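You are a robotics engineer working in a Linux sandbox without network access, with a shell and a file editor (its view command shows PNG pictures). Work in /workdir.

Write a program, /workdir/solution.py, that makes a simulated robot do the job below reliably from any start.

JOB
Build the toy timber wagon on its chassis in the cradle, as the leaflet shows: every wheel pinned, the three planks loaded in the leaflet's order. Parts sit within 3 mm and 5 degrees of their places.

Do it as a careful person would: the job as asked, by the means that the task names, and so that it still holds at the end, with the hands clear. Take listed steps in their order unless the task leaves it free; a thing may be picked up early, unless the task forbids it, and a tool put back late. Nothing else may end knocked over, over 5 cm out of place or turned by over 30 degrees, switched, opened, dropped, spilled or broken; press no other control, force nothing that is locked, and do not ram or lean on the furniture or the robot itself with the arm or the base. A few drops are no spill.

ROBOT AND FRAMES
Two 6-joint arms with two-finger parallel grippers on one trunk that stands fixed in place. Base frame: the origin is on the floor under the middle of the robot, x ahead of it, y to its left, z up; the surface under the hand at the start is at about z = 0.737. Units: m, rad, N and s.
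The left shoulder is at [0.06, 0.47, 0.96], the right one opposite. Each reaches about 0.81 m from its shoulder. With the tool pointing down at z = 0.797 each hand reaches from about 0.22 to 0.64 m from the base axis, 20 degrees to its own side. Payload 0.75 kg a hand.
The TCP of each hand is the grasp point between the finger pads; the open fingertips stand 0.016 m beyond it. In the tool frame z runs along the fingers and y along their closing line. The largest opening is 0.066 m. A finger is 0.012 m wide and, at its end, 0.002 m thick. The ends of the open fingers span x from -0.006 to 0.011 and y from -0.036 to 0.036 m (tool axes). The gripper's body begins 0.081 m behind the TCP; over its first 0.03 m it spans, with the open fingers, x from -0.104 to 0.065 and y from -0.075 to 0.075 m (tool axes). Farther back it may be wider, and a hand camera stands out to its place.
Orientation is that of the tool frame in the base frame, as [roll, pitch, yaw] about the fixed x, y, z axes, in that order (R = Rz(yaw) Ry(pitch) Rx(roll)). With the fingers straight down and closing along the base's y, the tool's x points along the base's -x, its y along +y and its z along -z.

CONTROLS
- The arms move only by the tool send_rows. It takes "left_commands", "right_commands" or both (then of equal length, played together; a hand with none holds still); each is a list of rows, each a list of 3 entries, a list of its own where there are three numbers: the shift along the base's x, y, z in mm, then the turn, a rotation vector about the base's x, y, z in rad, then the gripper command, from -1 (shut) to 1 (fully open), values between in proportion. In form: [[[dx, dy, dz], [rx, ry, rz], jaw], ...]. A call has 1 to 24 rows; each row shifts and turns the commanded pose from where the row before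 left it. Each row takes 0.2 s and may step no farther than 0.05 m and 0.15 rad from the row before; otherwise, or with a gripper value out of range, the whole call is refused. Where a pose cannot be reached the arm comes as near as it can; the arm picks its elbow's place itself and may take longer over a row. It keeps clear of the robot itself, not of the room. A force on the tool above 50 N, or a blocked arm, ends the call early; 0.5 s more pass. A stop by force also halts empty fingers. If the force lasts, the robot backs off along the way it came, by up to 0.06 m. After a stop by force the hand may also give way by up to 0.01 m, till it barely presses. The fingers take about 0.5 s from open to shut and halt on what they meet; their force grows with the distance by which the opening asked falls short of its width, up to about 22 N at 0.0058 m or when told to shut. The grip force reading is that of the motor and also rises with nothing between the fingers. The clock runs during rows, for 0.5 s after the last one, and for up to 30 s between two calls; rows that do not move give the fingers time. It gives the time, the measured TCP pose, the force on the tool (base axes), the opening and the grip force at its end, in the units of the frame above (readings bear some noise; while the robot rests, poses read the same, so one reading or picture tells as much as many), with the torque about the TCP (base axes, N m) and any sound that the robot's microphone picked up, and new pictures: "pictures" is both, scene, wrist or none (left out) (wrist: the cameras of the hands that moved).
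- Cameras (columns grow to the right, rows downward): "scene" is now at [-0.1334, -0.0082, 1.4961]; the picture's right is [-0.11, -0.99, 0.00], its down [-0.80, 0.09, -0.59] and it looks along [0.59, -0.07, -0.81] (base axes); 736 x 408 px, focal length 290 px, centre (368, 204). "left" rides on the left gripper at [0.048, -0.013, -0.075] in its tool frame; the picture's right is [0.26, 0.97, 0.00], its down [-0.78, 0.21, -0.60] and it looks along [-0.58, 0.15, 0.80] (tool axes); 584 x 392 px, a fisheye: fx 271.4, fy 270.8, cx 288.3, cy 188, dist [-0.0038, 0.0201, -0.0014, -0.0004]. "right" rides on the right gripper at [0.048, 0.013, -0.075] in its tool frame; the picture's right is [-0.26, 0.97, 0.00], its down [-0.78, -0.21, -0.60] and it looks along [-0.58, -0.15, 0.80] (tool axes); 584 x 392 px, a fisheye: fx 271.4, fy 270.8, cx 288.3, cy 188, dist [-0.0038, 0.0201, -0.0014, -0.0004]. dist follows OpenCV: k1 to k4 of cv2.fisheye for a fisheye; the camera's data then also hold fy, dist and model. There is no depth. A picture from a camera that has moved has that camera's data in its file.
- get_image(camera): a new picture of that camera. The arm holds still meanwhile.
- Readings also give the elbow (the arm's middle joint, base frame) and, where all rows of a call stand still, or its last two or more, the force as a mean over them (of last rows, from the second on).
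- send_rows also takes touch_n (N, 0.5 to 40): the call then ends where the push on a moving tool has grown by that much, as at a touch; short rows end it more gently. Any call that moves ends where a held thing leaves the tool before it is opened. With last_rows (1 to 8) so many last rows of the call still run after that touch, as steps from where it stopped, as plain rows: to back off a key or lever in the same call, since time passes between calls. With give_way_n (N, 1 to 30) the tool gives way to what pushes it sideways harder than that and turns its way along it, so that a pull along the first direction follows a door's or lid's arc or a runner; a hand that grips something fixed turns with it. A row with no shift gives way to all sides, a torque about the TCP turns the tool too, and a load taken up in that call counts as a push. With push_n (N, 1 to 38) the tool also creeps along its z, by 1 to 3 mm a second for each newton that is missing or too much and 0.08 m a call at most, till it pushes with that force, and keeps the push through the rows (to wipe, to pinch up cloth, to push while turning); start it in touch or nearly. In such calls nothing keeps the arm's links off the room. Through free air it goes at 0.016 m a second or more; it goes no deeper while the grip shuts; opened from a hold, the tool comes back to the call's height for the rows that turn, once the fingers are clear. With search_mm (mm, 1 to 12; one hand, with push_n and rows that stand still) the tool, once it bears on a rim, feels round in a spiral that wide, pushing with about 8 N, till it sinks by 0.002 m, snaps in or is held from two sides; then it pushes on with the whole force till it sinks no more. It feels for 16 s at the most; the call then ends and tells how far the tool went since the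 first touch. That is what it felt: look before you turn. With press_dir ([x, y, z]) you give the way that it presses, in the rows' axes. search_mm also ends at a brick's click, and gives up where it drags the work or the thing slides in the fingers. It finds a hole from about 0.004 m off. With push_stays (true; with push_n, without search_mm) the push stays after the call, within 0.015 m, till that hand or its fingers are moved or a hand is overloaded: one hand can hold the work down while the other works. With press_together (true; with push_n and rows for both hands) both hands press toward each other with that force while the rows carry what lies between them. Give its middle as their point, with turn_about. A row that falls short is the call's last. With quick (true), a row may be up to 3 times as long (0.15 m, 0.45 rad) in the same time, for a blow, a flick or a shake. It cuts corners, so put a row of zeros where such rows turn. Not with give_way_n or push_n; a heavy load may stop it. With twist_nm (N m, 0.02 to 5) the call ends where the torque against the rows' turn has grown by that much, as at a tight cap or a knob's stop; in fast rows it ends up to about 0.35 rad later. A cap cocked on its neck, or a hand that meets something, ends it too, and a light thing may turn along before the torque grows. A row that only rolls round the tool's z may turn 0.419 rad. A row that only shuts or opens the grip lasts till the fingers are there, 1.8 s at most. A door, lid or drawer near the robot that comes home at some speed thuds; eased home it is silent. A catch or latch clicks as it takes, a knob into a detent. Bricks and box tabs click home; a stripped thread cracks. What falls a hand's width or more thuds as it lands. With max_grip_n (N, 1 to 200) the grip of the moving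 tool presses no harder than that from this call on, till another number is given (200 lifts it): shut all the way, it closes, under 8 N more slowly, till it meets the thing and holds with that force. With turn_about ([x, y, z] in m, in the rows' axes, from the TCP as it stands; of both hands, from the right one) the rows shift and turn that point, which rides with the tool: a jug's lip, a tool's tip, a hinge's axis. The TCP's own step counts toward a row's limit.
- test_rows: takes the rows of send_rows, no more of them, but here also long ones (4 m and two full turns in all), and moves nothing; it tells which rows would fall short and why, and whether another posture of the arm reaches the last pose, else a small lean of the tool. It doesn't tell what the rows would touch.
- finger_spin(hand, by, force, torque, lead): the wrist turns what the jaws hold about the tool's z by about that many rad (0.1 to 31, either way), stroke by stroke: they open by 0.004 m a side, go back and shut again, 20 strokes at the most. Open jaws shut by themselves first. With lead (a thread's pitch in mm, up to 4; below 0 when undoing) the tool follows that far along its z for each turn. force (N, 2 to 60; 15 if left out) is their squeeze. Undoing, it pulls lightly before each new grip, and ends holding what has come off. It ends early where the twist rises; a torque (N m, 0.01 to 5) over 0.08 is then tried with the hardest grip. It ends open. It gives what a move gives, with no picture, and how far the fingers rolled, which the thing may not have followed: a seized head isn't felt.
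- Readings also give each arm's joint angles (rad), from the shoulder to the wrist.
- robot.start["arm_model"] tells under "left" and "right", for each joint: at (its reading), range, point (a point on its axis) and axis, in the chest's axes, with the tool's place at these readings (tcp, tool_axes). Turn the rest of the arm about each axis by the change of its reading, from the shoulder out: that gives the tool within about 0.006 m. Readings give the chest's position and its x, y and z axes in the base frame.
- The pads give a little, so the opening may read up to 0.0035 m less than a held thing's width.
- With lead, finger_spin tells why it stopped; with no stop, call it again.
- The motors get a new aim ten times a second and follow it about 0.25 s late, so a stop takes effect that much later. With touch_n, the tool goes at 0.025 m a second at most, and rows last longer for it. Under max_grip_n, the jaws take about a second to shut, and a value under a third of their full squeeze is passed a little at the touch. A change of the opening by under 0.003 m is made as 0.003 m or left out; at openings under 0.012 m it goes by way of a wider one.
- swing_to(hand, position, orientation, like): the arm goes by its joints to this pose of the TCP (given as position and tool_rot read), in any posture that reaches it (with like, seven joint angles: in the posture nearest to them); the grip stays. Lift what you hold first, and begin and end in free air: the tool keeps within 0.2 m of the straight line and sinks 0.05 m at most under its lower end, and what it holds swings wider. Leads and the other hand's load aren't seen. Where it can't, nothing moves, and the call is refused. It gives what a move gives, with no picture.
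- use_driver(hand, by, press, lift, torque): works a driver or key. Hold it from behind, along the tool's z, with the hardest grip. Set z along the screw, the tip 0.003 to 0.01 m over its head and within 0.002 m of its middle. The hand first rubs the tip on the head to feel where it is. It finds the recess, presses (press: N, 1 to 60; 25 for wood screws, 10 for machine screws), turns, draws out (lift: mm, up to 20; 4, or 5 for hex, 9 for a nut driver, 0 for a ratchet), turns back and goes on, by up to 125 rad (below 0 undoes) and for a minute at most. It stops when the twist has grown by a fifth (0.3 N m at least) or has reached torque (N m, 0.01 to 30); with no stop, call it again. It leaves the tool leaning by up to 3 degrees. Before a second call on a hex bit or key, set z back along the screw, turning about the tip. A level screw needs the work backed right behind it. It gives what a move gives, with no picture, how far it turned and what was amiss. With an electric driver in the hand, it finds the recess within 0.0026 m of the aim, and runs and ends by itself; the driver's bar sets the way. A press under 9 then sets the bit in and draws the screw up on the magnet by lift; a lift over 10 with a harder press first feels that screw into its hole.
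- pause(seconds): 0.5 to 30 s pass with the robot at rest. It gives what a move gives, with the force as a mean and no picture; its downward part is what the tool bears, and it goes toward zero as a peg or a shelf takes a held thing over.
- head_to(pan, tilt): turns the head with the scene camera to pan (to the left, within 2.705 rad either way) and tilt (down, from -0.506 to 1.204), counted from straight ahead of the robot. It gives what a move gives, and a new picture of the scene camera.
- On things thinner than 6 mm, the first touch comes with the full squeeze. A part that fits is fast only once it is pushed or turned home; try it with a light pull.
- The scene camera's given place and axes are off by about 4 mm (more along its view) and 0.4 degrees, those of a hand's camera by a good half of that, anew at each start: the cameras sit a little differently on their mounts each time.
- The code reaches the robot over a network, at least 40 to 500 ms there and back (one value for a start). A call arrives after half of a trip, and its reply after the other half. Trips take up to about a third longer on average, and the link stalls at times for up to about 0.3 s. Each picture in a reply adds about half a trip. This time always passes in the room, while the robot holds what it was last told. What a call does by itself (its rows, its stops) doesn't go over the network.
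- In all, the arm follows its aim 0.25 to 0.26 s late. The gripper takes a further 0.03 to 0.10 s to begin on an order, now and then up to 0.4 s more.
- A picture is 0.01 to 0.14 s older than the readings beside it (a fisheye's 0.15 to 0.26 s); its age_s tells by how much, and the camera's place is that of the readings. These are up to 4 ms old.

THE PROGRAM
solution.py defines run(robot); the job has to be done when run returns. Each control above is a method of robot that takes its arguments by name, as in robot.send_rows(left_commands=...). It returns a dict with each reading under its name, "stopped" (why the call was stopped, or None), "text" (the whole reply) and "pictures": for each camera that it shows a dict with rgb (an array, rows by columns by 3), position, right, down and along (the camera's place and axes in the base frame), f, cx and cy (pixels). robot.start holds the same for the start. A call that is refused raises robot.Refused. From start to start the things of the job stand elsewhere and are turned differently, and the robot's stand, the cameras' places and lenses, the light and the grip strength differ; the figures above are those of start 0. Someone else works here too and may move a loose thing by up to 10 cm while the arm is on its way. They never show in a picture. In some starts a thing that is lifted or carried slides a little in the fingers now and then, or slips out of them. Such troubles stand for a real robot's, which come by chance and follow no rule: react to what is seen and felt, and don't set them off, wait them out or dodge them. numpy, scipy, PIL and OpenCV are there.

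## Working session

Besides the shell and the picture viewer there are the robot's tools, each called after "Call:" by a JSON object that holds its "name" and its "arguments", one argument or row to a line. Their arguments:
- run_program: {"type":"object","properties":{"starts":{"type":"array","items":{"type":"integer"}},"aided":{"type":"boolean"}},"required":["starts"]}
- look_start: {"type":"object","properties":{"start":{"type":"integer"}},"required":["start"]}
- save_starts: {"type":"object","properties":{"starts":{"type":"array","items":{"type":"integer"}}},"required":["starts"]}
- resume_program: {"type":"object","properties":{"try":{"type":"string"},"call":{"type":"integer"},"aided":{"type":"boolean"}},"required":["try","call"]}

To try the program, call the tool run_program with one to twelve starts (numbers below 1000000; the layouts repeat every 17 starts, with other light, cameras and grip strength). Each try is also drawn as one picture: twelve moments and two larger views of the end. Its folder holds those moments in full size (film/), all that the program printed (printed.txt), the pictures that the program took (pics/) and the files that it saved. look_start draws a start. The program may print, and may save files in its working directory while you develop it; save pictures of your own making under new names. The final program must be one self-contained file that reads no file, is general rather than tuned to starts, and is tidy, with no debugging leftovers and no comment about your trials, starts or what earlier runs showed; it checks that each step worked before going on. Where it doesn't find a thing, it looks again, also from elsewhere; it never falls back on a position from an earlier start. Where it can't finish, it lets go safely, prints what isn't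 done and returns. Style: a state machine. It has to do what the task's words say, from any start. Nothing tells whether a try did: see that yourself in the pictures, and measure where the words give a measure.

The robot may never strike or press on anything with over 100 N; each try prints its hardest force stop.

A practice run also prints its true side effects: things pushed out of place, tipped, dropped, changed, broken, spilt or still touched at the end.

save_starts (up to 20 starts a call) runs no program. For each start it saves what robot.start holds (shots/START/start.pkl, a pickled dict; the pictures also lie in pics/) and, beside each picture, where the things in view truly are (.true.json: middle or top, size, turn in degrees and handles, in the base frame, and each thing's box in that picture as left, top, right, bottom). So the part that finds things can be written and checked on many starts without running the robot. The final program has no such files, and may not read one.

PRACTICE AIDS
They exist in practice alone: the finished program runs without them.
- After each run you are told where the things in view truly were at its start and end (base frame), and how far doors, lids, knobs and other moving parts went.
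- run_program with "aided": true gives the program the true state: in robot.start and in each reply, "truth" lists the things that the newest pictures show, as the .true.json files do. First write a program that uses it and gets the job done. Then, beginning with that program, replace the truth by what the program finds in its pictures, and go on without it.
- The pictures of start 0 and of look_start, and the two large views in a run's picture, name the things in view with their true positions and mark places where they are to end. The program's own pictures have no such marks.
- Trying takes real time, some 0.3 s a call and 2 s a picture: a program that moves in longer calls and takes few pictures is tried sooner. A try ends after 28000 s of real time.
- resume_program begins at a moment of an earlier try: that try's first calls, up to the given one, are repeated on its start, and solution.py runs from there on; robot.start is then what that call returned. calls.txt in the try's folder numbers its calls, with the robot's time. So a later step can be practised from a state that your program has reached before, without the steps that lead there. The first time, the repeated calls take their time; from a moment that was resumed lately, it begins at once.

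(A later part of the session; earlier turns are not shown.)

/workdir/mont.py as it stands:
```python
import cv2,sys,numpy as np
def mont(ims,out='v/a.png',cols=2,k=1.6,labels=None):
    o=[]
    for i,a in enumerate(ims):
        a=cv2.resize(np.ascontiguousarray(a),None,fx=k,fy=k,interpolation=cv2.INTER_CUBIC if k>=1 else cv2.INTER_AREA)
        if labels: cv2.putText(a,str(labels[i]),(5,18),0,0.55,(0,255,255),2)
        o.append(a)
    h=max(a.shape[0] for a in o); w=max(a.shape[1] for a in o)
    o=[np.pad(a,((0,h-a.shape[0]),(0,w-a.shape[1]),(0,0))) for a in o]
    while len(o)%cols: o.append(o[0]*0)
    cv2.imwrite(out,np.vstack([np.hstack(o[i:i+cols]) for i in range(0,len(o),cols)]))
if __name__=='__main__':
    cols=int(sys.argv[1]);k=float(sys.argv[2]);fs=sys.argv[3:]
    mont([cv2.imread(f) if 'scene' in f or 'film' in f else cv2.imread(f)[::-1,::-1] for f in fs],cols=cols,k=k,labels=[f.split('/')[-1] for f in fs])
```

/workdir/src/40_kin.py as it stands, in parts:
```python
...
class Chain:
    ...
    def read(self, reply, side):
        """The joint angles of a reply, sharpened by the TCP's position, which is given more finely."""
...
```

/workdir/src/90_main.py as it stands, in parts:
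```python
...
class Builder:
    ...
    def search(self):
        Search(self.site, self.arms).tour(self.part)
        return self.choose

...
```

```bash
cd /workdir && cat src/*.py | diff -q - solution.py; cat exp/hooks.py; tail -42 runs/035_start187/dev.txt | cut -c1-220
```

```text
# ======== dev hooks
import pickle, os, time, traceback, io, types
np.set_printoptions(precision=1,suppress=True,linewidth=200)
LOG=[]; G=globals(); OUT=open('dev.txt','w') if __name__!='dev' else None
def say(*a):
    if OUT: print(REC.n if REC else '',*a,file=OUT,flush=True)
    else: print(*a)
REC=None
class Rec:
    def __init__(s,r): s.r=r; s.start=r.start; s.Refused=r.Refused; s.n=0; s.clock=0; s.truth=r.start.get('truth'); s.pics={}; s.all=list(s.truth or [])
    def __getattr__(s,name):
        def f(**kw):
            rep=getattr(s.r,name)(**kw); s.n+=1; s.clock=rep.get('clock',s.clock)
            if rep.get('pictures'):
                s.truth=rep.get('truth'); s.all+=s.truth or []
            extra=[l for l in rep.get('text','').split('\n') if not l.startswith(('left','right','chest','head','clock','stops so far')) and l.strip()]
            if extra and name!='get_image': say('   !!',extra,{k:v for k,v in rep.items() if not k.startswith(('left','right','chest','head','clock','text','pict','truth'))})
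            return rep
        return f
class Pk(pickle.Pickler):
    def persistent_id(s,o):
        if isinstance(o,Rec): return 'REC'
        if isinstance(o,type) and G.get(o.__name__) is o and o.__module__==Site.__module__: return o.__name__
class Up(pickle.Unpickler):
    def persistent_load(s,i): return G[i]
def dumps(o): b=io.BytesIO(); Pk(b).dump(o); return b.getvalue()
def loads(b): return Up(io.BytesIO(b)).load()
def wrap(owner,name,after=None,before=None):
    get,put=(owner.__getitem__,owner.__setitem__) if isinstance(owner,dict) else (lambda n:getattr(owner,n),lambda n,v:setattr(owner,n,v))
    f=get(name)
    @functools.wraps(f)
    def g(*a,**k):
        b=before(*a,**k) if before else None
        r=f(*a,**k)
        if after: after(r,b,*a,**k)
        return r
    put(name,g)
def tw(T): return np.r_[T[:3,3],rotvec(T)/DEG]
def true_of(site,part,place):
    c=apply(place,(0,0,-10*site.scale*(part.name=='linchpin')))
    T=[(apply(inv(site.frame),np.array(t['centre'])*1000),t) for t in REC.truth or [] if 'centre' in t and all(w in t['name'] for w in part.name.split())]
    if not T: return ''
    p,t=min(T,key=lambda x:norm(x[0]-c)); return 'true-seen %s tilt %s'%(p-c,t['tilt'])
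FITS=[]
def hook():
    wrap(Fit,'refine',lambda r,b,s,*a:FITS.append('%.2f/%d'%(s.found,s.count)))
    def pic(v,b,arm):
        FITS.clear(); v.n=REC.n
        LOG.append(dict(n=REC.n,side=arm.side,view=types.SimpleNamespace(pose=v.pose),gap=arm.gap,mount=arm.mount,q=arm.q,frame=arm.site.frame,first=arm.site.first_frame,scale=arm.site.scale,truth=REC.truth,live=v,arm=arm)); snap(True)
    def snap(new=False):
        if new and len(LOG)>1 and 'live' in LOG[-2]: LOG[-2]['pose']=LOG[-2].pop('live').pose; LOG[-2].pop('arm')
        l=LOG[-1]; arm=l['arm']; site=arm.site
        l.update(pose=l['live'].pose,tool=arm.tool,parts=[p.pose for p in site.parts],chassis=site.chassis.pose,held=site.parts.index(arm.held) if arm.held else None,in_hand=arm.in_hand)
    wrap(Arm,'picture',pic)
    wrap(G,'sight',lambda r,b,arm,part,*a:(snap(),say('   sight',*FITS,'fix',arm.fix[:3],'d',tw(part.pose@inv(b))[3:],(part.pose-b)[:3,3],'rel',(inv(arm.tool)@part.pose@B.hold.grip.pose)[:3,3] if B.hold else '','F',arm.force,true_of(arm.site,part,part.pose))),lambda arm,part,*a:part.pose)
    wrap(G,'watch',lambda r,b,arm,*a:(snap(),say('   watch',*FITS,'fix',arm.fix[:3],'inhand',tw(pose(6*Z-FINGERTIP)@arm.in_hand@B.hold.grip.pose@pose(FINGERTIP-6*Z)),'gap %.1f'%arm.gap,'F',arm.force)))
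    def off(r,b,f):
        snap(); T=inv(f.site.home(f.seat))@f.arm.tool@f.arm.in_hand@inv(f.turned); n=pose(-f.seat.kind.half[2]*Z); say('      off',tw(inv(n)@T@n),'depth %.1f'%f.seat.depth,FITS[-1])
    wrap(Fitting,'measure',off)
    def cs(r,b,site,view,seat,part):
        snap(); say('   seat',seat.name,len(view),FITS[-1],'%.1f'%r,tw(inv(site.home(seat))@seat.kind.aligned(part.pose,site.home(seat))),bool(part.seat),true_of(site,part,part.pose))
    wrap(G,'check_seat',cs)
    wrap(Finder,'identify',lambda r,b,f,spot,*a:r[0]>.4 and say('   ident',f.kind.name,len(f.stains),'%.2f'%r[0],r[1][:3,3],'tilt %d'%angle(r[1][:3,2],Z),true_of(f.site,Part(f.kind),r[1])))
    wrap(G,'look_at',lambda r,b,arms,t,*a:(snap(),say('   look_at',t,*FITS)))
    wrap(G,'confirm',lambda r,b,site,views,part,*a:len(views)>1 and say('   stand',part.name,FITS[-1],(part.pose-b)[:3,3],tw(part.pose@inv(b))[3:]),lambda s,v,part,*a:part.pose)
    wrap(G,'pull',lambda r,b,site,arms,m:say('   pull',tw(m),'got',tw(inv(b)@site.frame),'gaps',[a.gap for a in arms],[a.force for a in arms]),lambda s,*a:s.frame)
    wrap(G,'take_handle',lambda r,b,h:say('   handle',h.grip.pose[:3,3],h.grip.pose[:3,2],'%.2f'%h.cost,h.arm.gap,*FITS))
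    wrap(G,'track_wagon',lambda r,b,s,v:abs(s.chassis.pose[0,3]-b)>.7 and say('   wagon x %.1f'%s.chassis.pose[0,3],*FITS[-2:]),lambda s,v:s.chassis.pose[0,3])
    def score(r,n0,b):
        site=b.site; T=[t for t in REC.all[n0:] if 'centre' in t]; D={}
        if not T: return
        for seat in site.seats:
            c=apply(site.home(seat),(0,0,-10*site.scale*('pin' in seat.name)))
            C=[(apply(inv(site.frame),np.array(t['centre'])*1000)-c,t['tilt']) for t in T if all(w in t['name'] for w in seat.kind.name.split())]
            C=[x for x in C if norm(x[0])<25]
            if C: D[seat]=min(C,key=lambda x:norm(x[0]))
        ref=[s for s in D if 'pin' in s.name or 'bolster' in s.name]
        A=lambda s:np.c_[np.eye(3),np.cross(Z,s.place[:3,3])]
        x=np.linalg.lstsq(np.vstack([A(s) for s in ref]),np.concatenate([D[s][0] for s in ref]),rcond=None)[0]
        for s in D: say('   TRUE',s.name,D[s][0]-A(s)@x,D[s][1])
        print('true',len(D),'worst',[(s.name,round(float(norm(D[s][0]-A(s)@x)),1)) for s in sorted(D,key=lambda s:-norm(D[s][0]-A(s)@x))[:2]],'tilt',max(min(D[s][1]%90,90-D[s][1]%90) for s in D))
    wrap(Builder,'inspect',score,lambda b:len(REC.all))
    wrap(Setback,'__init__',lambda r,b,s,*a:say('## SETBACK',*a))
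    wrap(Arm,'follow',lambda r,b,a,path,*x,**k:say('         mv',len(path),'miss',(a.tool-a.tool_at(path[-1]))[:3,3],'trim',a.trim,'F',a.force))
def dump():
    L=[{k:v for k,v in l.items() if k not in('live','arm','view')} for l in LOG]; pickle.dump(L,open('log.pkl','wb'))
def run(robot):
    global REC,B
    REC=Rec(robot); hook()
    if robot.start.get('clock',0)>1:
        B,REC.n,name=loads(open(RESUME,'rb').read()); B.state=getattr(B,name); REC.n0=REC.n
        if 'patch' in G: patch(B)
    else: B=Builder(REC)
    def state(name):
        def before(b,*a):
            say('==',name,'clock %d cpu %d'%(REC.clock,time.process_time()),'board',tw(inv(b.site.first_frame)@b.site.frame)[[0,1,5]])
            if name in ('pick',):
                h=b.hold; say('  ',b.planner.part.name,b.planner.part.pose[:3,3],'->',b.seat and b.seat.name,h.arm.side,'cost %.2f'%h.cost,'grip',b.planner.part.kind.grips.index(h.grip.closed) if h.grip.closed in b.planner.part.kind.grips else -1,"risk",h.grip.risk,'open %.0f'%h.opening,'toolz',(h.place@h.grip.pose)[:3,2]*10)
            if name in CKS:
                c=copy.copy(b); c.planner=c.fitting=c.state=None
                for k in ('views',): setattr(c,k,[])
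                open('ck%04d.pkl'%REC.n,'wb').write(dumps((c,REC.n,name))); dump()
            if 'STOP' in G and STOP(b,name) or REC.clock>LIMIT: raise SystemExit
        return before
    for name in STATES:
        if hasattr(Builder,name): wrap(Builder,name,before=state(name))
    B.state=getattr(B,B.state.__name__)
    try: B.run()
    except SystemExit: pass
    except Exception: say(traceback.format_exc()); print(traceback.format_exc()[-700:])
    finally:
        dump(); print('seated',sum(bool(s.part) for s in B.site.seats),'calls',REC.n,'clock',round(REC.clock),'cpu',round(time.process_time()))
STATES='find_jig take_stock choose pick put_aside lay_down carry insert press release check review draw_near close search recover look_around inspect'.split()
CKS=('choose',); LIMIT=2000
648    seat rear left wheel 1 0.92/133 0.1 [ 0.1 -0.1 -0.2  0.3  0.7 -0. ] True true-seen [-0.6  3.2 -1.8] tilt 90
648    seat rear left linchpin 1 1.00/46 0.6 [ 0.5  0.1  0.6 -0.4  1.5 -0. ] True true-seen [-1.   2.8 -1.4] tilt 4
648    seat front left linchpin 1 0.83/38 1.4 [ 0.2  0.1  1.4 -0.5  0.8  0. ] True true-seen [-1.1  1.9 -2.6] tilt 4
648    seat front left stake 2 0.00/0 nan [ 0.  -0.4  0.7  0.9  0.  -0. ] True true-seen [ 0.3  3.6 -1.5] tilt 2
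648    seat front right stake 2 1.00/13 0.1 [-0.5  0.1 -0.3 -0.2 -1.1 -0. ] True true-seen [-1.9  2.9 -0.5] tilt 0
649          mv 23 miss [-0.2 -1.5  1.3] trim [-0.1 -0.6 -0.3] F [2.  0.4 1. ]
651          mv 29 miss [1.3 0.4 0.5] trim [-0.3 -0.4 -0.2] F [-0.5 -3.  -0.8]
652    look_at [-35.8  -3.7  97.3] 0.89/928
652    wagon x 0.7 0.88/733 0.95/193
652    seat front left stake 3 0.93/31 0.9 [ 0.2  0.5  0.9 -1.1  0.4  0. ] True true-seen [-0.7  2.8 -1.8] tilt 2
652    TRUE front right wheel [-0.6 -0.8 -0.1] 90
652    TRUE front left wheel [ 0.2 -0.1 -0.1] 90
652    TRUE rear right wheel [-0.4 -1.3 -0.6] 90
652    TRUE rear left wheel [ 0.4  0.5 -0.6] 90
652    TRUE rear right linchpin [-0.2 -0.2  0.4] 3
652    TRUE front right linchpin [-0.4 -0.8 -0.1] 3
652    TRUE rear left linchpin [0.1 0.4 0.4] 4
652    TRUE front left linchpin [-0.1 -0.2 -0.1] 4
652    TRUE rear bolster [ 0.4  0.1 -0.4] 0
652    TRUE front bolster [ 0.2  0.6 -0.4] 0
652    TRUE rear left stake [-0.7  0.5  0.3] 0
652    TRUE rear right stake [0.4 0.7 0.3] 0
652    TRUE front left stake [1.1 1.1 0.3] 2
652    TRUE front right stake [-1.9  0.9  0.3] 0
652    TRUE dark plank [ 0.7  0.9 -0.4] 0
652    TRUE pale plank [0.7 0.9 0.4] 0
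652    TRUE reddish plank [1.6 2.  0.1] 0
652 == close clock 1462 cpu 160 board [-116.9   90.7   -0.5]
654          mv 29 miss [0.2 0.4 0.5] trim [-0.4 -0.4 -0.3] F [1.9 0.  0.6]
655          mv 23 miss [0.2 0.3 0.2] trim [-0.5 -0.5 -0.4] F [-0.7 -2.   0. ]
657          mv 10 miss [-0.7 -1.7 -1.5] trim [-0.1  0.1  0.2] F [0.3 0.2 1.6]
659          mv 5 miss [ 0.8 -0.  -0.3] trim [-0.1  0.1  0.2] F [-0.2 -0.5  0.9]
661    handle [ -24.4 -192.4   18.8] [ 0.  0. -1.] 0.24 28.1 0.93/468
662          mv 21 miss [ 0.5  1.3 -0.2] trim [-0.3 -1.  -0.2] F [0.4 0.3 1.3]
664          mv 10 miss [ 0.9 -0.7  0. ] trim [-0.6 -0.6 -0.2] F [ 0.8 -0.9  0.8]
666          mv 5 miss [-0.4 -0.5 -0.7] trim [-0.6 -0.6 -0.2] F [ 1.5 -0.1  0.3]
668    handle [-114.4  192.4   18.8] [ 0.  0. -1.] 0.28 28.1 0.99/410
671    pull [117.9 -89.7   0.    0.    0.    0.5] got [118.  -89.1   0.    0.    0.    0.5] gaps [28.1, 28.1] [array([-3.3, -1.9,  1.4]), array([-5.4,  5.6,  4.3])]
673          mv 8 miss [-0.1 -0.1  0.2] trim [-0.1  0.1  0.2] F [-0.3 -0.1 -1.3]
676          mv 8 miss [-0.2 -0.  -0.3] trim [-0.6 -0.6 -0.2] F [-0.8  1.  -2. ]
678          mv 21 miss [-1.   0.9  0. ] trim [ 0.2 -0.2  0.1] F [2.6 0.7 0.7]
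680          mv 27 miss [0.9 0.  0.7] trim [-0.8 -0.5 -0.5] F [2.8 0.  1.7]
```

```bash
cd /workdir && cat src/25_kit.py | sed -n 1,201p
```

```text
# ---------------------------------------------------------------- the parts and their seats
# A part's origin is the middle of its thickest piece, and it goes into its seat along its own -z.

class Grip:
    """A way to hold a part. The cost says how ill it suits fitting the part; an endless one is for carrying."""

    def __init__(self, tip, approach, closing, width, cost=np.inf, risk=0):
        R = np.array([np.cross(closing, approach), closing, approach]).T
        self.pose, self.width, self.cost, self.risk = pose(np.array(tip, float) - R @ FINGERTIP, R), width, cost, risk
        self.closed = self

    def askew(self, pivot, degrees, width):
        """The hand comes turned about the part's x direction, and the part turns to its pads as they close."""
        grip = copy.copy(self)
        grip.pose, grip.width = about(pivot, rot(X * degrees * DEG)) @ self.pose, width
        grip.risk += 1 + abs(degrees) / 25
        return grip

    def varied(self):
        """Nearly the same grip, which may fit where this one just does not."""
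        grip, shift = copy.copy(self), pose(RNG.uniform(-1.5, 1.5, 3) * (1, 1, 0.5) - Z)
        grip.pose = self.pose @ shift @ about(FINGERTIP, rot(RNG.uniform(-8, 8, 3) * (0.4, 1, 1) * DEG))
        grip.risk += 1
        return grip


def slanted(degrees):
    return np.array([np.sin(degrees * DEG), 0, -np.cos(degrees * DEG)])


def rod_grip(height, radius, degrees, way, cost=np.inf, risk=0):
    """Fingers across a rod at an angle to it, their far corner level with its far side."""
    c = np.cos(degrees * DEG)
    tip = (max(max(radius, 3.8) - 0.3 - 5 * abs(c), 0), 0, height - 6 * c)
    return Grip(tip, slanted(degrees), way * Y, 2 * radius, cost, risk)


def pinches(height, radius, risk):
    """Grips for getting a rod out of a tight place."""
    grips = [rod_grip(height, radius, a, way, risk=risk) for a in (75, 90, 105) for way in (1, -1)]
    return grips + [grip.askew(height * Z, a, grip.width + abs(a) / 3.3)
                    for grip in grips for a in (25, -25, 45, -45, 65, -65)]


def all_round(step):
    return [turn(Z, a) for a in range(0, 360, step)]


def either_end(turns):
    return turns + [turn(X, 180) @ T for T in turns]


def resting(height, axis=X, degrees=0):
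    return pose((0, 0, height)) @ turn(axis, degrees)


class Kind:
    """A sort of part: its shape, the turns that leave it the same, its grips and the ways it can lie.

    It may be put down in the first few of those ways, or into one of its berths in the jig.
    """

    def __init__(self, name, solids, half, turns, grips, rests, few=1):
        self.stands, self.berths = rests[:few], []
        self.name, self.solids, self.half, self.grips, self.rests = name, solids, np.array(half), grips, rests
        self.turns, self.paint, self.round = np.array(turns), solids[0].paint, len(turns) > 4
        self.hull = np.vstack([points for solid in solids for points, _ in solid.outline(1e3 * X, 8)])

    def aligned(self, place, like):
        """Of the poses that look the same as one, the nearest to another."""
        places = place @ self.turns
        return places[(places[:, :3, :3] * like[:3, :3]).sum((1, 2)).argmax()]

    def apart(self, place, other):
        return norm(apply(self.aligned(place, other), self.hull) - apply(other, self.hull)).max()


def wheel_kind(name, paint, r, s):
    profile = [(-14, 12), (-7, 12), (-7, r - 1.5), (-5.5, r), (5.5, r), (7, r - 1.5), (7, 12), (14, 12)]
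    grips = [Grip((0.62 * r * s, 0, 0), -X, Z, 14 * s, 0)]
    grips += [Grip((0, 0, 8 * s + 5 * np.sin(a * DEG)), slanted(a), way * Y, 24 * s, 2.5)
              for a in (20, 40, 55) for way in (1, -1)]
    return Kind(name, lathe(paint, ORIGIN, Z, profile, s), np.array([r, r, 14]) * s, either_end(all_round(8)),
                grips, [resting(14 * s), resting(r * s, X, 90), resting(17 * s, X, 19)])


def pin_kind(s):
    profile = [(-28.2, 1.1), (-25.5, 2.45), (-8.3, 2.45), (-8.3, 5.45), (7.3, 5.45), (8.3, 4.45)]
    grips = [rod_grip(1.5, 5.45 * s, a, -1, ((a - 55) / 25) ** 2) for a in (15, 30, 45, 50, 55, 60)]
    grips += [rod_grip(1.5, 5.45 * s, a, 1, 0.3 + (a / 60) ** 2) for a in (0, 15, 30, 45, 55, 62, 70)]
    grips += [rod_grip(0, 5.45 * s, a, way) for a in (120, 135, 150, 180) for way in (1, -1)]
    lengthwise = [Grip((4.5 * s, y, -10 * s), X, way * Z, 36.5 * s, risk=1 + abs(y) / 3)
                  for y in (0, 3, -3) for way in (1, -1)]
    grips += lengthwise + [grip.askew(-10 * s * Z, a, 37.5 * s) for grip in lengthwise for a in (16, -16)]
    grips += pinches(0, 5.45 * s, 0) + pinches(-15 * s, 2.45 * s, 1) + pinches(-21 * s, 2.45 * s, 1)
    return Kind("linchpin", lathe("pin", ORIGIN, Z, profile, s), np.array([5.45, 5.45, 28.2]) * s, all_round(10),
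                grips, [resting(5.45 * s, Y, 90), resting(8.3 * s, Y, 180), resting(28.2 * s)])


def stake_kind(s):
    profile = [(-32, 3.5), (-30.5, 5), (30.5, 5), (32, 3.5)]
    grips = [rod_grip((20 - a / 5) * s, 5 * s, a, 1, ((a - 20) / 60) ** 2) for a in (0, 15, 30, 45, 55, 65, 75)]
    grips += [rod_grip(8 * s, 5 * s, a, -1, 0.2) for a in (45, 55, 65, 75)]
    grips += pinches(0, 5 * s, 0) + pinches(20 * s, 5 * s, 0.5)
    return Kind("stake", lathe("stake", ORIGIN, Z, profile, s), np.array([5, 5, 32]) * s,
                either_end(all_round(12)), grips, [resting(5 * s, Y, 90), resting(32 * s)])


def bolster_kind(s):
    solids = box("wood", (-40, 40), (-11, 11), (-10, 10), s)
    for side in (1, -1):
        solids += hole((side * STAKE_HOLE, 0, 10), Z, 5.1, s) + hole((side * 12, 0, -10), -Z, 4.2, s)
    grips = [Grip((x + a / 10, 0, a / 20 - 5), slanted(a), way * Y, 22 * s, (a / 80) ** 2 + (x / 40) ** 2)
             for a in (0, 15, 30, 40, 50, 60, 68) for x in (0, -12, -24) for way in (1, -1)]
    for roll, width in ((0, 22), (90, 20), (180, 22), (270, 20)):
        R = turn(X, roll)[:3, :3]
        grips += [Grip(R @ (-16, 0, -3), R @ slanted(a), R @ Y * way, width * s)
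                  for a in (15, 30, 45, 60) for way in (1, -1)]
        grips += [Grip(R @ (7 - 40 * s, 0, -2), R @ slanted(a), R @ Y * way, width * s, risk=1)
                  for a in (-25, 0, 20, 40) for way in (1, -1)]
        grips += [Grip(R @ (0, 0, -2), -R @ Z, R @ Y * way, width * s).askew(ORIGIN, a, 27.5 * s)
                  for a in (20, -20) for way in (1, -1)]
    rests = [resting(10 * s), resting(40 * s, Y, 90), resting(11 * s, X, 90), resting(10 * s, X, 180)]
    return Kind("bolster", solids, np.array([40, 11, 10]) * s, all_round(180), grips, rests, 2)


def plank_kind(paint, s):
    grips = [Grip((x + a / 10, 0, a / 14 - 4.5), slanted(a), way * Y, 44 * s, (a / 70) ** 2 + (x / 40) ** 2)
             for a in (0, 15, 30, 40, 50, 60) for x in (0, -15, -30) for way in (1, -1)]
    return Kind(paint + " plank", box(paint, (-95, 95), (-22, 22), (-6, 6), s), np.array([95, 22, 6]) * s,
                either_end(all_round(180)), grips, [resting(6 * s)])


class Part(Body):
    """One part of the kit. Its pose is None while it is lost or in a hand."""

    def __init__(self, kind, place=None):
        super().__init__(kind.name, kind.solids, place)
        self.kind, self.seat = kind, None
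        self.last_seen, self.searches, self.fumbles, self.tried_grips = ORIGIN, 0, 0, []

    @property
    def hull(self):
        return apply(self.pose, self.kind.hull)

    def on_bench(self):
        return self.hull[:, 2].min() < -4

    def sit(self, seat):
        self.seat, seat.part = seat, self

    def unseat(self):
        if self.seat:
            self.seat.part = self.seat = None

    def lose(self, place):
        self.unseat()
        self.pose, self.last_seen, self.searches = None, place[:3, 3], 0


class Seat:
    """Where a part belongs on the chassis, how far it slides to there, and how much of that is a chamfer."""

    def __init__(self, name, kind, place, depth, chamfer):
        self.name, self.kind, self.place, self.depth, self.chamfer, self.part = name, kind, place, depth, chamfer, None

    def covers(self, other):
        """Whether the part in this seat bars the way into another one."""
        beyond = apply(inv(other.place) @ self.place, self.kind.hull)
        beyond = beyond[beyond[:, 2] > other.kind.half[2] + 1]
        return (abs(beyond[:, :2]) < other.kind.half[:2] + 0.5).all(1).any()


def kit(s):
    """The seats in the leaflet's order, and the parts. Those with a stand in the jig are first looked for there."""
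    def at(x, y, z, axis=X, degrees=0):
        return pose(np.array([x, y, z]) * s) @ turn(axis, degrees)

    pin, bolster, stake = pin_kind(s), bolster_kind(s), stake_kind(s)
    wheels = wheel_kind("small wheel", "yellow", 30, s), wheel_kind("large wheel", "red", 37.8, s)
    planks = [plank_kind(paint, s) for paint in ("dark", "pale", "reddish")]
    ends, sides = list(zip(("front", "rear"), AXLES)), (("right", -1), ("left", 1))
    seats = [Seat(f"{end} {side} wheel", kind, at(x, k * (SHOULDER + 14.5), z, X, -90 * k), 46.5 * s, 4.5)
             for (end, (x, z)), kind in zip(ends, wheels) for side, k in sides]
    seats += [Seat(f"{end} {side} linchpin", pin, at(x, k * PIN_HOLE, z + 15.3), 20 * s, 2.5)
              for side, k in sides for end, (x, z) in ends[::-1]]
    seats += [Seat(f"{end} bolster", bolster, at(x, 0, DECK + 10, Z, 90), 12 * s, 3.5) for end, (x, _) in ends[::-1]]
    seats += [Seat(f"{end} {side} stake", stake, at(x, k * STAKE_HOLE, DECK + 37), 15 * s, 2)
              for end, (x, _) in ends[::-1] for side, k in sides[::-1]]
    seats += [Seat(kind.name, kind, at(30, 0, DECK + 26 + 12 * i), (49 - 12 * i) * s, 2)
              for i, kind in enumerate(planks)]
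    for kind, x in zip(wheels, (-100, 0)):
        kind.berths = [at(x, k * 205, kind.half[0] / s, X, 90) for k in (1, -1)]
    for kind in planks:
        kind.berths = [at(-50, 290, 14), at(-50, 368.5, 14), at(107, 270, 14, Z, 90)]
    stake.berths = [at(x, STAKE_RACK, 41) for x in RACK_X]
    parts = [Part(kind, kind.berths[i]) for i, kind in enumerate(planks)]
    parts += [Part(kind, berth) for kind in wheels for berth in kind.berths] + [Part(bolster) for _ in range(2)]
    return seats, parts + [Part(stake, berth) for berth in stake.berths] + [Part(pin) for _ in range(4)]
```

```bash
cd /workdir && cat > t60.py <<'EOF'
import re,glob,numpy as np
np.set_printoptions(precision=1,suppress=True,linewidth=200)
def vec(s): return np.array([float(x) for x in re.findall(r'-?\d+\.\d*',s)])
R={k:[] for k in ('dark','pale','reddish')}
for d in sorted(glob.glob('data/logs/03[35]_*')):
    L=open(d+'/dev.txt').read().split('\n'); last=None; rec={}; insp=False
    for l in L:
        if '== inspect' in l: insp=True
        if '      off' in l: last=vec(l[l.index('['):l.index(']')])
        m=re.search(r'seat (\w+) plank',l)
        if m:
            v=vec(l[l.index('['):l.index(']')]); r=rec.setdefault(m[1],{})
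            if last is not None and prev: r['off']=last; r['rel']=v
            if insp: r['insp']=v
        if '== ' in l: prev='== check' in l
        m=re.search(r'TRUE (\w+) plank',l)
        if m: rec.setdefault(m[1],{})['true']=vec(l[l.index('['):l.index(']')])
    for k,r in rec.items():
        if len(r)==4:
            R[k].append([r[n][:3] for n in ('off','rel','insp','true')])
            if k=='reddish': print(d[-12:],*R[k][-1])
for k,v in R.items():
    v=np.array(v); print(k,len(v))
    for i,n in enumerate(('off','rel','insp','true')): print('  ',n,v[:,i].mean(0),v[:,i].std(0),' true-',(v[:,3]-v[:,i]).mean(0),(v[:,3]-v[:,i]).std(0))
EOF
python t60.py
```

```text
033_start170 [-0.5 -0.   2.8] [-0.5  0.1 -0.3] [0.  0.1 0. ] [-0.4  0.1  0. ]
033_start171 [0.3 0.2 3.7] [ 0.6 -0.6 -0.3] [ 1.3 -0.1 -0.5] [ 1.2 -0.3 -0.1]
033_start172 [-0.1  0.7  2.6] [-0.1  0.3 -0.3] [ 0.2 -0.2  0.1] [0.1 0.8 0.3]
033_start175 [-0.  -0.3  3.7] [ 1.  -0.3  1.3] [0.7 0.1 0. ] [ 0.7 -0.2  0. ]
033_start176 [-0.4 -0.5  3. ] [-0.4 -0.5  0.2] [-0.1 -0.4  0. ] [ 0.1 -0.7  0.1]
033_start177 [ 0.4 -0.2  3.6] [-0.2 -0.2  0.2] [-0.   0.3 -0.3] [ 0.1 -0.3  0. ]
033_start178 [ 0.1 -0.2  3. ] [ 0.1 -0.1 -0.3] [ 0.9  0.3 -0.6] [ 0.8  0.2 -0.3]
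033_start179 [ 0.  -0.3  3.4] [ 1.  -0.4  0.9] [ 1.1 -0.3  0.1] [ 0.6 -1.  -1. ]
035_start180 [0.4 0.  3.5] [ 0.4  0.3 -0.1] [0.5 0.2 0.2] [1.1 1.3 0.1]
035_start181 [-0.1 -0.6  2.7] [ 1.  -0.3  1. ] [ 0.9  0.3 -0.3] [ 1.3 -0.8  0.3]
035_start183 [ 0.2 -0.   2.6] [-0.8  0.6 -0.1] [-0.4  1.3  0.3] [ 0.6  1.1 -0.1]
035_start184 [-0.1 -0.3  3.2] [ 0.9 -0.1 -0.5] [ 1.4  0.5 -0.4] [ 1.  -0.1 -0. ]
035_start185 [-0.4  0.5  4. ] [-0.3  0.4 -0.1] [ 0.5 -0.   0.3] [ 0.8  0.8 -0.8]
035_start187 [-0.5  0.9  3.1] [-0.   1.5 -0.6] [1.3 1.1 0.5] [1.6 2.  0.1]
035_start189 [-0.5 -0.5  2. ] [ 0.1  0.1 -0.3] [ 0.4  0.1 -0.3] [0.5 0.4 0.3]
dark 19
   off [-0.   0.   2.9] [0.4 0.4 0.7]  true- [ 0.3  0.4 -3. ] [0.5 0.4 0.9]
   rel [ 0.3  0.2 -0. ] [0.5 0.4 0.4]  true- [-0.   0.3 -0. ] [0.3 0.5 0.5]
   insp [0.3 0.3 0.2] [0.7 0.4 0.6]  true- [ 0.   0.2 -0.3] [0.4 0.4 0.7]
   true [ 0.3  0.4 -0.1] [0.7 0.6 0.3]  true- [0. 0. 0.] [0. 0. 0.]
pale 19
   off [-0.1  0.2  2.7] [0.4 0.3 0.5]  true- [ 0.6  0.2 -2.9] [0.4 0.4 0.7]
   rel [ 0.1  0.1 -0.1] [0.5 0.3 0.3]  true- [ 0.4  0.3 -0.2] [0.5 0.4 0.5]
   insp [0.3 0.  0.1] [0.4 0.3 0.4]  true- [ 0.3  0.3 -0.4] [0.4 0.4 0.5]
   true [ 0.5  0.4 -0.2] [0.6 0.5 0.3]  true- [0. 0. 0.] [0. 0. 0.]
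reddish 15
   off [-0.1 -0.   3.1] [0.3 0.4 0.5]  true- [ 0.8  0.3 -3.2] [0.6 0.6 0.8]
   rel [0.2 0.1 0. ] [0.6 0.5 0.6]  true- [ 0.5  0.2 -0.1] [0.5 0.4 0.7]
   insp [ 0.6  0.2 -0.1] [0.5 0.5 0.3]  true- [ 0.1  0.  -0. ] [0.4 0.7 0.5]
   true [ 0.7  0.2 -0.1] [0.5 0.8 0.4]  true- [0. 0. 0.] [0. 0. 0.]
```

```bash
cd /workdir && cat src/30_vision.py
```

```text
# ---------------------------------------------------------------- fitting models to pictures

class View:
    """A picture, its lens and the pose of its camera in the work frame."""

    def __init__(self, picture):
        self.rgb = np.array(picture["rgb"], np.uint8)
        self.focal = np.array([picture["f"], picture.get("fy", picture["f"])])
        self.middle = np.array([picture["cx"], picture["cy"]]) - 0.5
        self.dist = picture["dist"] if picture.get("model") == "fisheye" else None
        axes = np.array([picture["right"], picture["down"], picture["along"]]).T
        self.told = pose(np.array(picture["position"]) * 1000, Rotation.from_matrix(axes).as_matrix())
        self.pose = self.told
        self.riders = []
        self.tint, self.blurs = tint_of(np.float32(self.rgb)), {}

    @property
    def hand(self):
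        """The bodies that ride with the camera, in the work frame."""
        return [body.moved(self.pose @ body.pose) for body in self.riders]

    def soft(self, sigma):
        if sigma not in self.blurs:
            self.blurs = {sigma: cv2.GaussianBlur(self.tint, (0, 0), sigma)}
        return self.blurs[sigma]

    def bend(self, t):
        k, s = self.dist, t * t
        return 1 + s * (k[0] + s * (k[1] + s * (k[2] + s * k[3])))

    def pixels(self, points):
        P = (points - self.pose[:3, 3]) @ self.pose[:3, :3]
        if self.dist is None:
            return self.middle + self.focal * P[..., :2] / np.maximum(P[..., 2:], 1e-3)
        r = norm(P[..., :2]) + 1e-9
        t = np.minimum(np.arctan2(r, P[..., 2]), 1.7)
        return self.middle + self.focal * P[..., :2] * (t * self.bend(t) / r)[..., None]

    def rays(self, pixels):
        xy = (pixels - self.middle) / self.focal
        r = norm(xy)[..., None] + 1e-9
        t = np.arctan(r) if self.dist is None else r / self.bend(r / self.bend(r / self.bend(r)))
        return np.concatenate([xy / r * np.sin(t), np.cos(t)], -1) @ self.pose[:3, :3].T

    def on_level(self, pixels, z):
        rays = self.rays(pixels)
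        return self.pose[:3, 3] + rays * ((z - self.pose[2, 3]) / np.minimum(rays[..., 2], -1e-3))[..., None]

    def shows(self, pixels, margin=4):
        size = np.array(self.rgb.shape[1::-1])
        inside = ((pixels > margin) & (pixels < size - 1 - margin)).all(-1)
        return inside if self.dist is None else inside & (norm(pixels - self.middle) < LENS_CIRCLE - margin)


def sample(image, pixels):
    grid = np.asarray(pixels, np.float32)
    if not grid.size:
        return np.zeros(grid.shape[:-1] + image.shape[2:], np.float32)
    if grid.ndim == 2:
        return sample(image, grid[None])[0]
    return np.float32(cv2.remap(image, grid, None, cv2.INTER_LINEAR, borderMode=cv2.BORDER_REPLICATE))


def cast(eye, rays, bodies):
    """What each ray meets first: its distance, paint, surface normal and the number of the body."""
    depth, normal = np.full(len(rays), np.inf), np.zeros((len(rays), 3))
    paint, owner = np.full(len(rays), PAINT["room"]), np.full(len(rays), -1)
    for number, body in enumerate(bodies):
        start, local = apply(inv(body.pose), eye), rays @ body.pose[:3, :3]
        for solid in body.solids:
            to = solid.centre - start
            graze = to @ to - solid.radius ** 2
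            near = np.flatnonzero(local @ to > (np.sqrt(graze) if graze > 0 else -np.inf))
            if len(near):
                t, n = solid.hit(start, local[near])
                first = t < depth[near]
                i = near[first]
                depth[i], normal[i] = t[first], n[first] @ body.pose[:3, :3].T
                paint[i], owner[i] = PAINT[solid.paint], number
    return depth, paint, normal, owner


class Edges:
    """Points on the edges of some bodies that a view should show, with the step in colour at each.

    How bright an upright face is depends on the light, so the step is foreseen for two lightings.
    """

    def __init__(self, view, bodies, others, spacing=4.0):
        eye, self.view = view.pose[:3, 3], view
        points, tangents = [], []
        for body in bodies:
            start = apply(inv(body.pose), eye)
            for solid in body.solids:
                step = spacing * max(norm(solid.centre - start), solid.radius) / view.focal[0]
                P, D = map(np.concatenate, zip(*solid.outline(start, step)))
                points.append(apply(body.pose, P))
                tangents.append(D @ body.pose[:3, :3].T)
        P, D = np.vstack(points), np.vstack(tangents)
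        keep = view.shows(view.pixels(P))
        P, D = P[keep], D[keep]
        uv, far = view.pixels(P), norm(P - eye)
        across = unit(view.pixels(P + 0.05 * D) - uv)[:, ::-1] * (1, -1)
        rays = view.rays((uv + np.array([-0.6, 0.6, -2.5, 2.5])[:, None, None] * across).reshape(-1, 2))
        found = cast(eye, np.vstack([rays, unit(P - eye)]), list(bodies) + list(others) + view.hand)
        depth, paint, normal, owner = (a.reshape(5, len(P), *a.shape[1:]) for a in found)
        crease = paint[0] == paint[1]
        step = TINTS[paint[1]] - TINTS[paint[0]]
        step[:, 0] += 0.5 * (np.maximum(normal[1, :, 2], 0) - np.maximum(normal[0, :, 2], 0))
        mine = (owner[:2] >= 0) & (owner[:2] < len(bodies))
        keep = mine.any(0) & (depth[4] > far - 1.5) & (paint[:4] != PAINT["robot"]).all(0)
        keep &= ~crease | ((abs(step[:, 0]) > 0.2) & ((normal[0] * normal[1]).sum(1) < 0.5))
        keep &= (paint[:2] != PAINT["room"]).all(0) & ((paint[0] == paint[2]) | (paint[1] == paint[3]))
        trust = np.clip(norm(step * TINT_WEIGHT) / 0.35, 0.3, 1) * np.where(crease, 0.7, 1)
        self.points, self.across, self.trust = P[keep], across[keep], trust[keep]
        self.zoom, self.outward = view.focal[0] / far[keep], (1.0 * mine[0] - mine[1])[keep]
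        doubt = np.where(crease, 0.25, 0.5) * (1 - np.clip(normal[:2, :, 2].min(0), 0, 1))
        steps = (step + np.multiply.outer((-doubt, doubt), X))[:, keep] * TINT_WEIGHT
        self.probes = np.float32(unit(steps) * TINT_WEIGHT / np.clip(norm(steps), 0.2, 0.7)[..., None])

    def slopes(self, frame):
        """How the points move in the picture under a small twist of the frame that carries them, and under a swell."""
        uv = self.view.pixels(self.points)
        axes, arm = frame[:3, :3].T, self.points - frame[:3, 3]
        moves = [(a, 1e-2) for a in axes] + [(np.cross(a, arm), 1e-4) for a in axes]
        swell = self.across * (self.zoom * self.outward)[:, None]
        return uv, np.stack([(self.view.pixels(self.points + m * e) - uv) / e for m, e in moves] + [swell], -1)

    def agreement(self, uv, width, pick=slice(None)):
        """How well the expected steps show at these sets of pixels, from 0 to 1."""
        image, reach = self.view.soft(max(0.5 * width, 0.7)), width * self.across[pick]
        step = sample(image, uv + reach) - sample(image, uv - reach)
        fit = np.maximum(*[np.einsum("...ni,ni->...n", step, probe[pick]) for probe in self.probes])
        return np.clip(fit, -0.3, 0.8) @ self.trust[pick] / (0.8 * self.trust[pick].sum())

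    def match(self, uv, reach):
        """The distance across each edge to the step in the picture that fits it, and a weight for it."""
        t = np.arange(-reach - 2, reach + 2.01, 0.5)
        line = uv[:, None] + t[:, None] * self.across[:, None]
        beside = self.across[:, None, ::-1] * (1, -1)
        rgb, tint = (sum(sample(im, line + k * beside) for k in (-1, 0, 1)) / 3
                     for im in (self.view.rgb, self.view.tint))
        slope = norm(rgb[:, 4:] + rgb[:, 3:-1] - rgb[:, 1:-3] - rgb[:, :-4])
        fit = np.einsum("nti,kni->knt", tint[:, 6:] - tint[:, :-6], self.probes).max(0)
        before, here, after, t = slope[:, :-2], slope[:, 1:-1], slope[:, 2:], t[3:-3]
        sharp = 0.25 * np.clip((here - 20) / 40, 0, 1) * (fit > -0.03)
        merit = np.clip(fit + sharp, 0, 0.9) * (here >= before) * (here > after) * (here > 9)
        i, j = np.arange(len(uv)), (merit * np.exp(-0.7 * (t / reach) ** 2)).argmax(1)
        bow = np.minimum(before[i, j] - 2 * here[i, j] + after[i, j], -1e-6)
        offset = t[j] + np.clip(0.25 * (before[i, j] - after[i, j]) / bow, -0.25, 0.25)
        return offset, self.trust * np.clip((merit[i, j] - 0.08) / 0.2, 0, 1)


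class Fit:
    """Moves a group of bodies rigidly until their edges lie on those in the views.

    The spread says how far the group may be off (mm and degrees) along and about the axes of the frame, and the
    swell how much thicker or thinner the light may make it look. The result is the motion, and the share of the
    edges that were found.
    """

    def __init__(self, views, bodies, others, frame, spread, spacing=4.0, swell=0.001):
        self.views, self.bodies, self.others, self.frame, self.spacing = views, bodies, others, frame, spacing
        self.spread = np.r_[spread, swell] * (1, 1, 1, DEG, DEG, DEG, 1)
        self.twist, self.stiffness = np.zeros(7), [np.zeros((3, 3)), np.eye(3)]
        self.found = self.count = self.missing = self.score = 0.0

    @property
    def motion(self):
        return self.frame @ from_twist(self.twist[:6]) @ inv(self.frame)

    def support(self, axis):
        """The share that was found of those edges that tell the place along an axis."""
        found, expected = (axis @ matrix @ axis for matrix in self.stiffness)
        return found / expected

    def edges(self, spacing):
        motion = self.motion
        sets = [Edges(v, [b.moved(motion @ b.pose) for b in self.bodies], self.others, spacing) for v in self.views]
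        pivot = pose(apply(self.frame, self.twist[:3]), self.frame[:3, :3])
        return [(e, *e.slopes(pivot)) for e in sets if len(e.points) > 5]

    def advance(self, d):
        self.twist = np.r_[self.twist[:3] + d[:3], rotvec(rot(d[3:6]) @ rot(self.twist[3:6])), self.twist[6] + d[6]]

    def search(self, tries=500):
        """Finds the rough place by drawing twists, ever closer around the best ones."""
        sets, mean, cov = self.edges(1.5 * self.spacing), np.zeros(7), np.diag(self.spread ** 2)
        if not sets:
            return self
        picks = [RNG.permutation(len(uv))[:260] for _, uv, _ in sets]
        for _ in range(10):
            blur = np.sqrt(np.median(np.einsum("nij,jk,nik->n", sets[0][2], cov, sets[0][2])))
            width = min((1.5, 2.5, 4.0, 7.0), key=lambda w: abs(np.log(w / (0.45 * blur + 0.1))))
            d = RNG.multivariate_normal(mean, cov, tries)
            d[0] = mean
            score = np.mean([e.agreement(uv[i] + np.moveaxis(J[i] @ d.T, 2, 0), width, i)
                             for (e, uv, J), i in zip(sets, picks)], 0)
            best = d[np.argsort(0.004 * (((d + self.twist) / self.spread) ** 2).sum(1) - score)[:tries // 25]]
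            mean = best[:len(best) // 2].mean(0)
            cov = 0.85 * (best - mean).T @ (best - mean) / len(best) + 0.15 * cov
            if blur < 2:
                break
        self.advance(mean)
        return self

    def refine(self, reaches=(5, 2.5)):
        """Least squares on the distances between the model's edges and the picture's."""
        for reach in reaches:
            sets, d = self.edges(self.spacing), np.zeros(7)
            if not sets:
                self.found = self.count = self.missing = 0
                return self
            A = np.vstack([np.einsum("ni,nij->nj", e.across, J) for e, _, J in sets])
            for band in (reach, 0.6 * reach):
                offset, weight = map(np.concatenate, zip(*[e.match(uv + J @ d, reach) for e, uv, J in sets]))
                offset += A @ d
                for _ in range(5):
                    w = weight / (1 + ((offset - A @ d) / (0.6 * band)) ** 2) ** 2
                    H = (A.T * w) @ A + np.diag(self.spread ** -2)
                    d = np.linalg.solve(H, (A.T * w) @ offset - self.twist / self.spread ** 2)
            trust, zoom = map(np.concatenate, zip(*[(e.trust, e.zoom) for e, _, _ in sets]))
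            good = (abs(offset - A @ d) < np.maximum(1.2, 0.6 * zoom)) * weight
            self.count, self.missing, self.found = good.sum(), (trust - good).sum(), good.sum() / trust.sum()
            self.stiffness = [(A[:, :3].T * share) @ A[:, :3] + 3 * np.eye(3) for share in (good, trust)]
            self.score = np.mean([e.agreement(uv + J @ d, 1.5) for e, uv, J in sets])
            self.advance(d)
        return self
```

```bash
cd /workdir; for s in 201 208; do ls runs/036_start$s/pics/*.png | sed 's/.*\///; s/.png//' | tail -18 | tr '\n' ' '; echo; done; python mont.py 4 0.8 $(ls runs/036_start201/pics/*.png | tail -16)
```

```text
724_left 726_left 732_left 736_left 740_left 745_left 749_left 753_left 756_left 761_right 763_right 767_left 770_right 772_right 778_left 780_left 789_right 792_left 
613_left 615_left 619_left 623_left 626_left 628_left 632_left 636_left 640_left 645_right 650_left 655_right 659_right 661_right 667_left 669_left 677_right 680_left 
```

View /workdir/v/a.png

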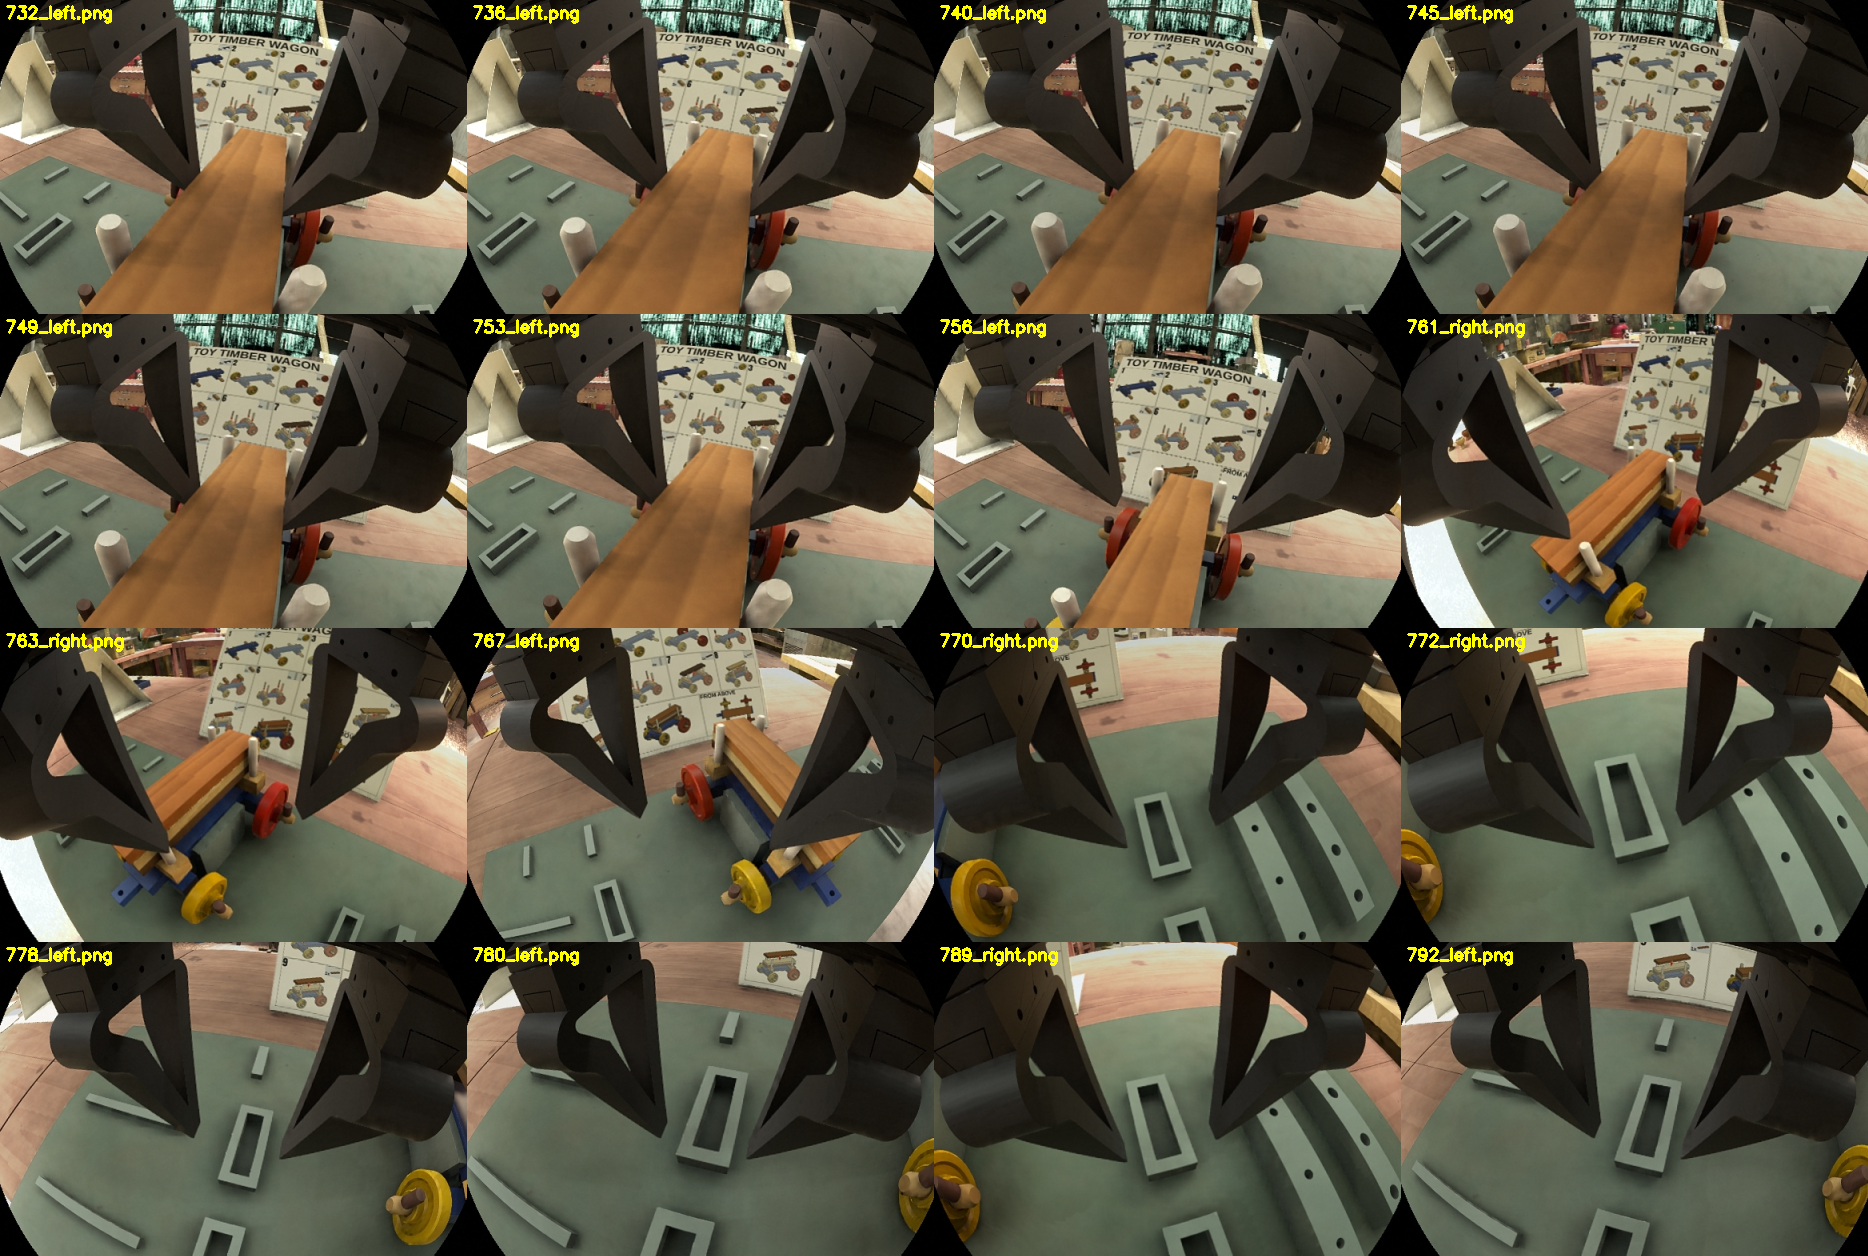

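Call:
{"name": "save_starts", "arguments": {
  "starts": [201,208]
}}

```text
shots/201: start.pkl, pics/000_scene.true.json, pics/000_right.true.json, pics/000_left.true.json
shots/208: start.pkl, pics/000_scene.true.json, pics/000_right.true.json, pics/000_left.true.json
```

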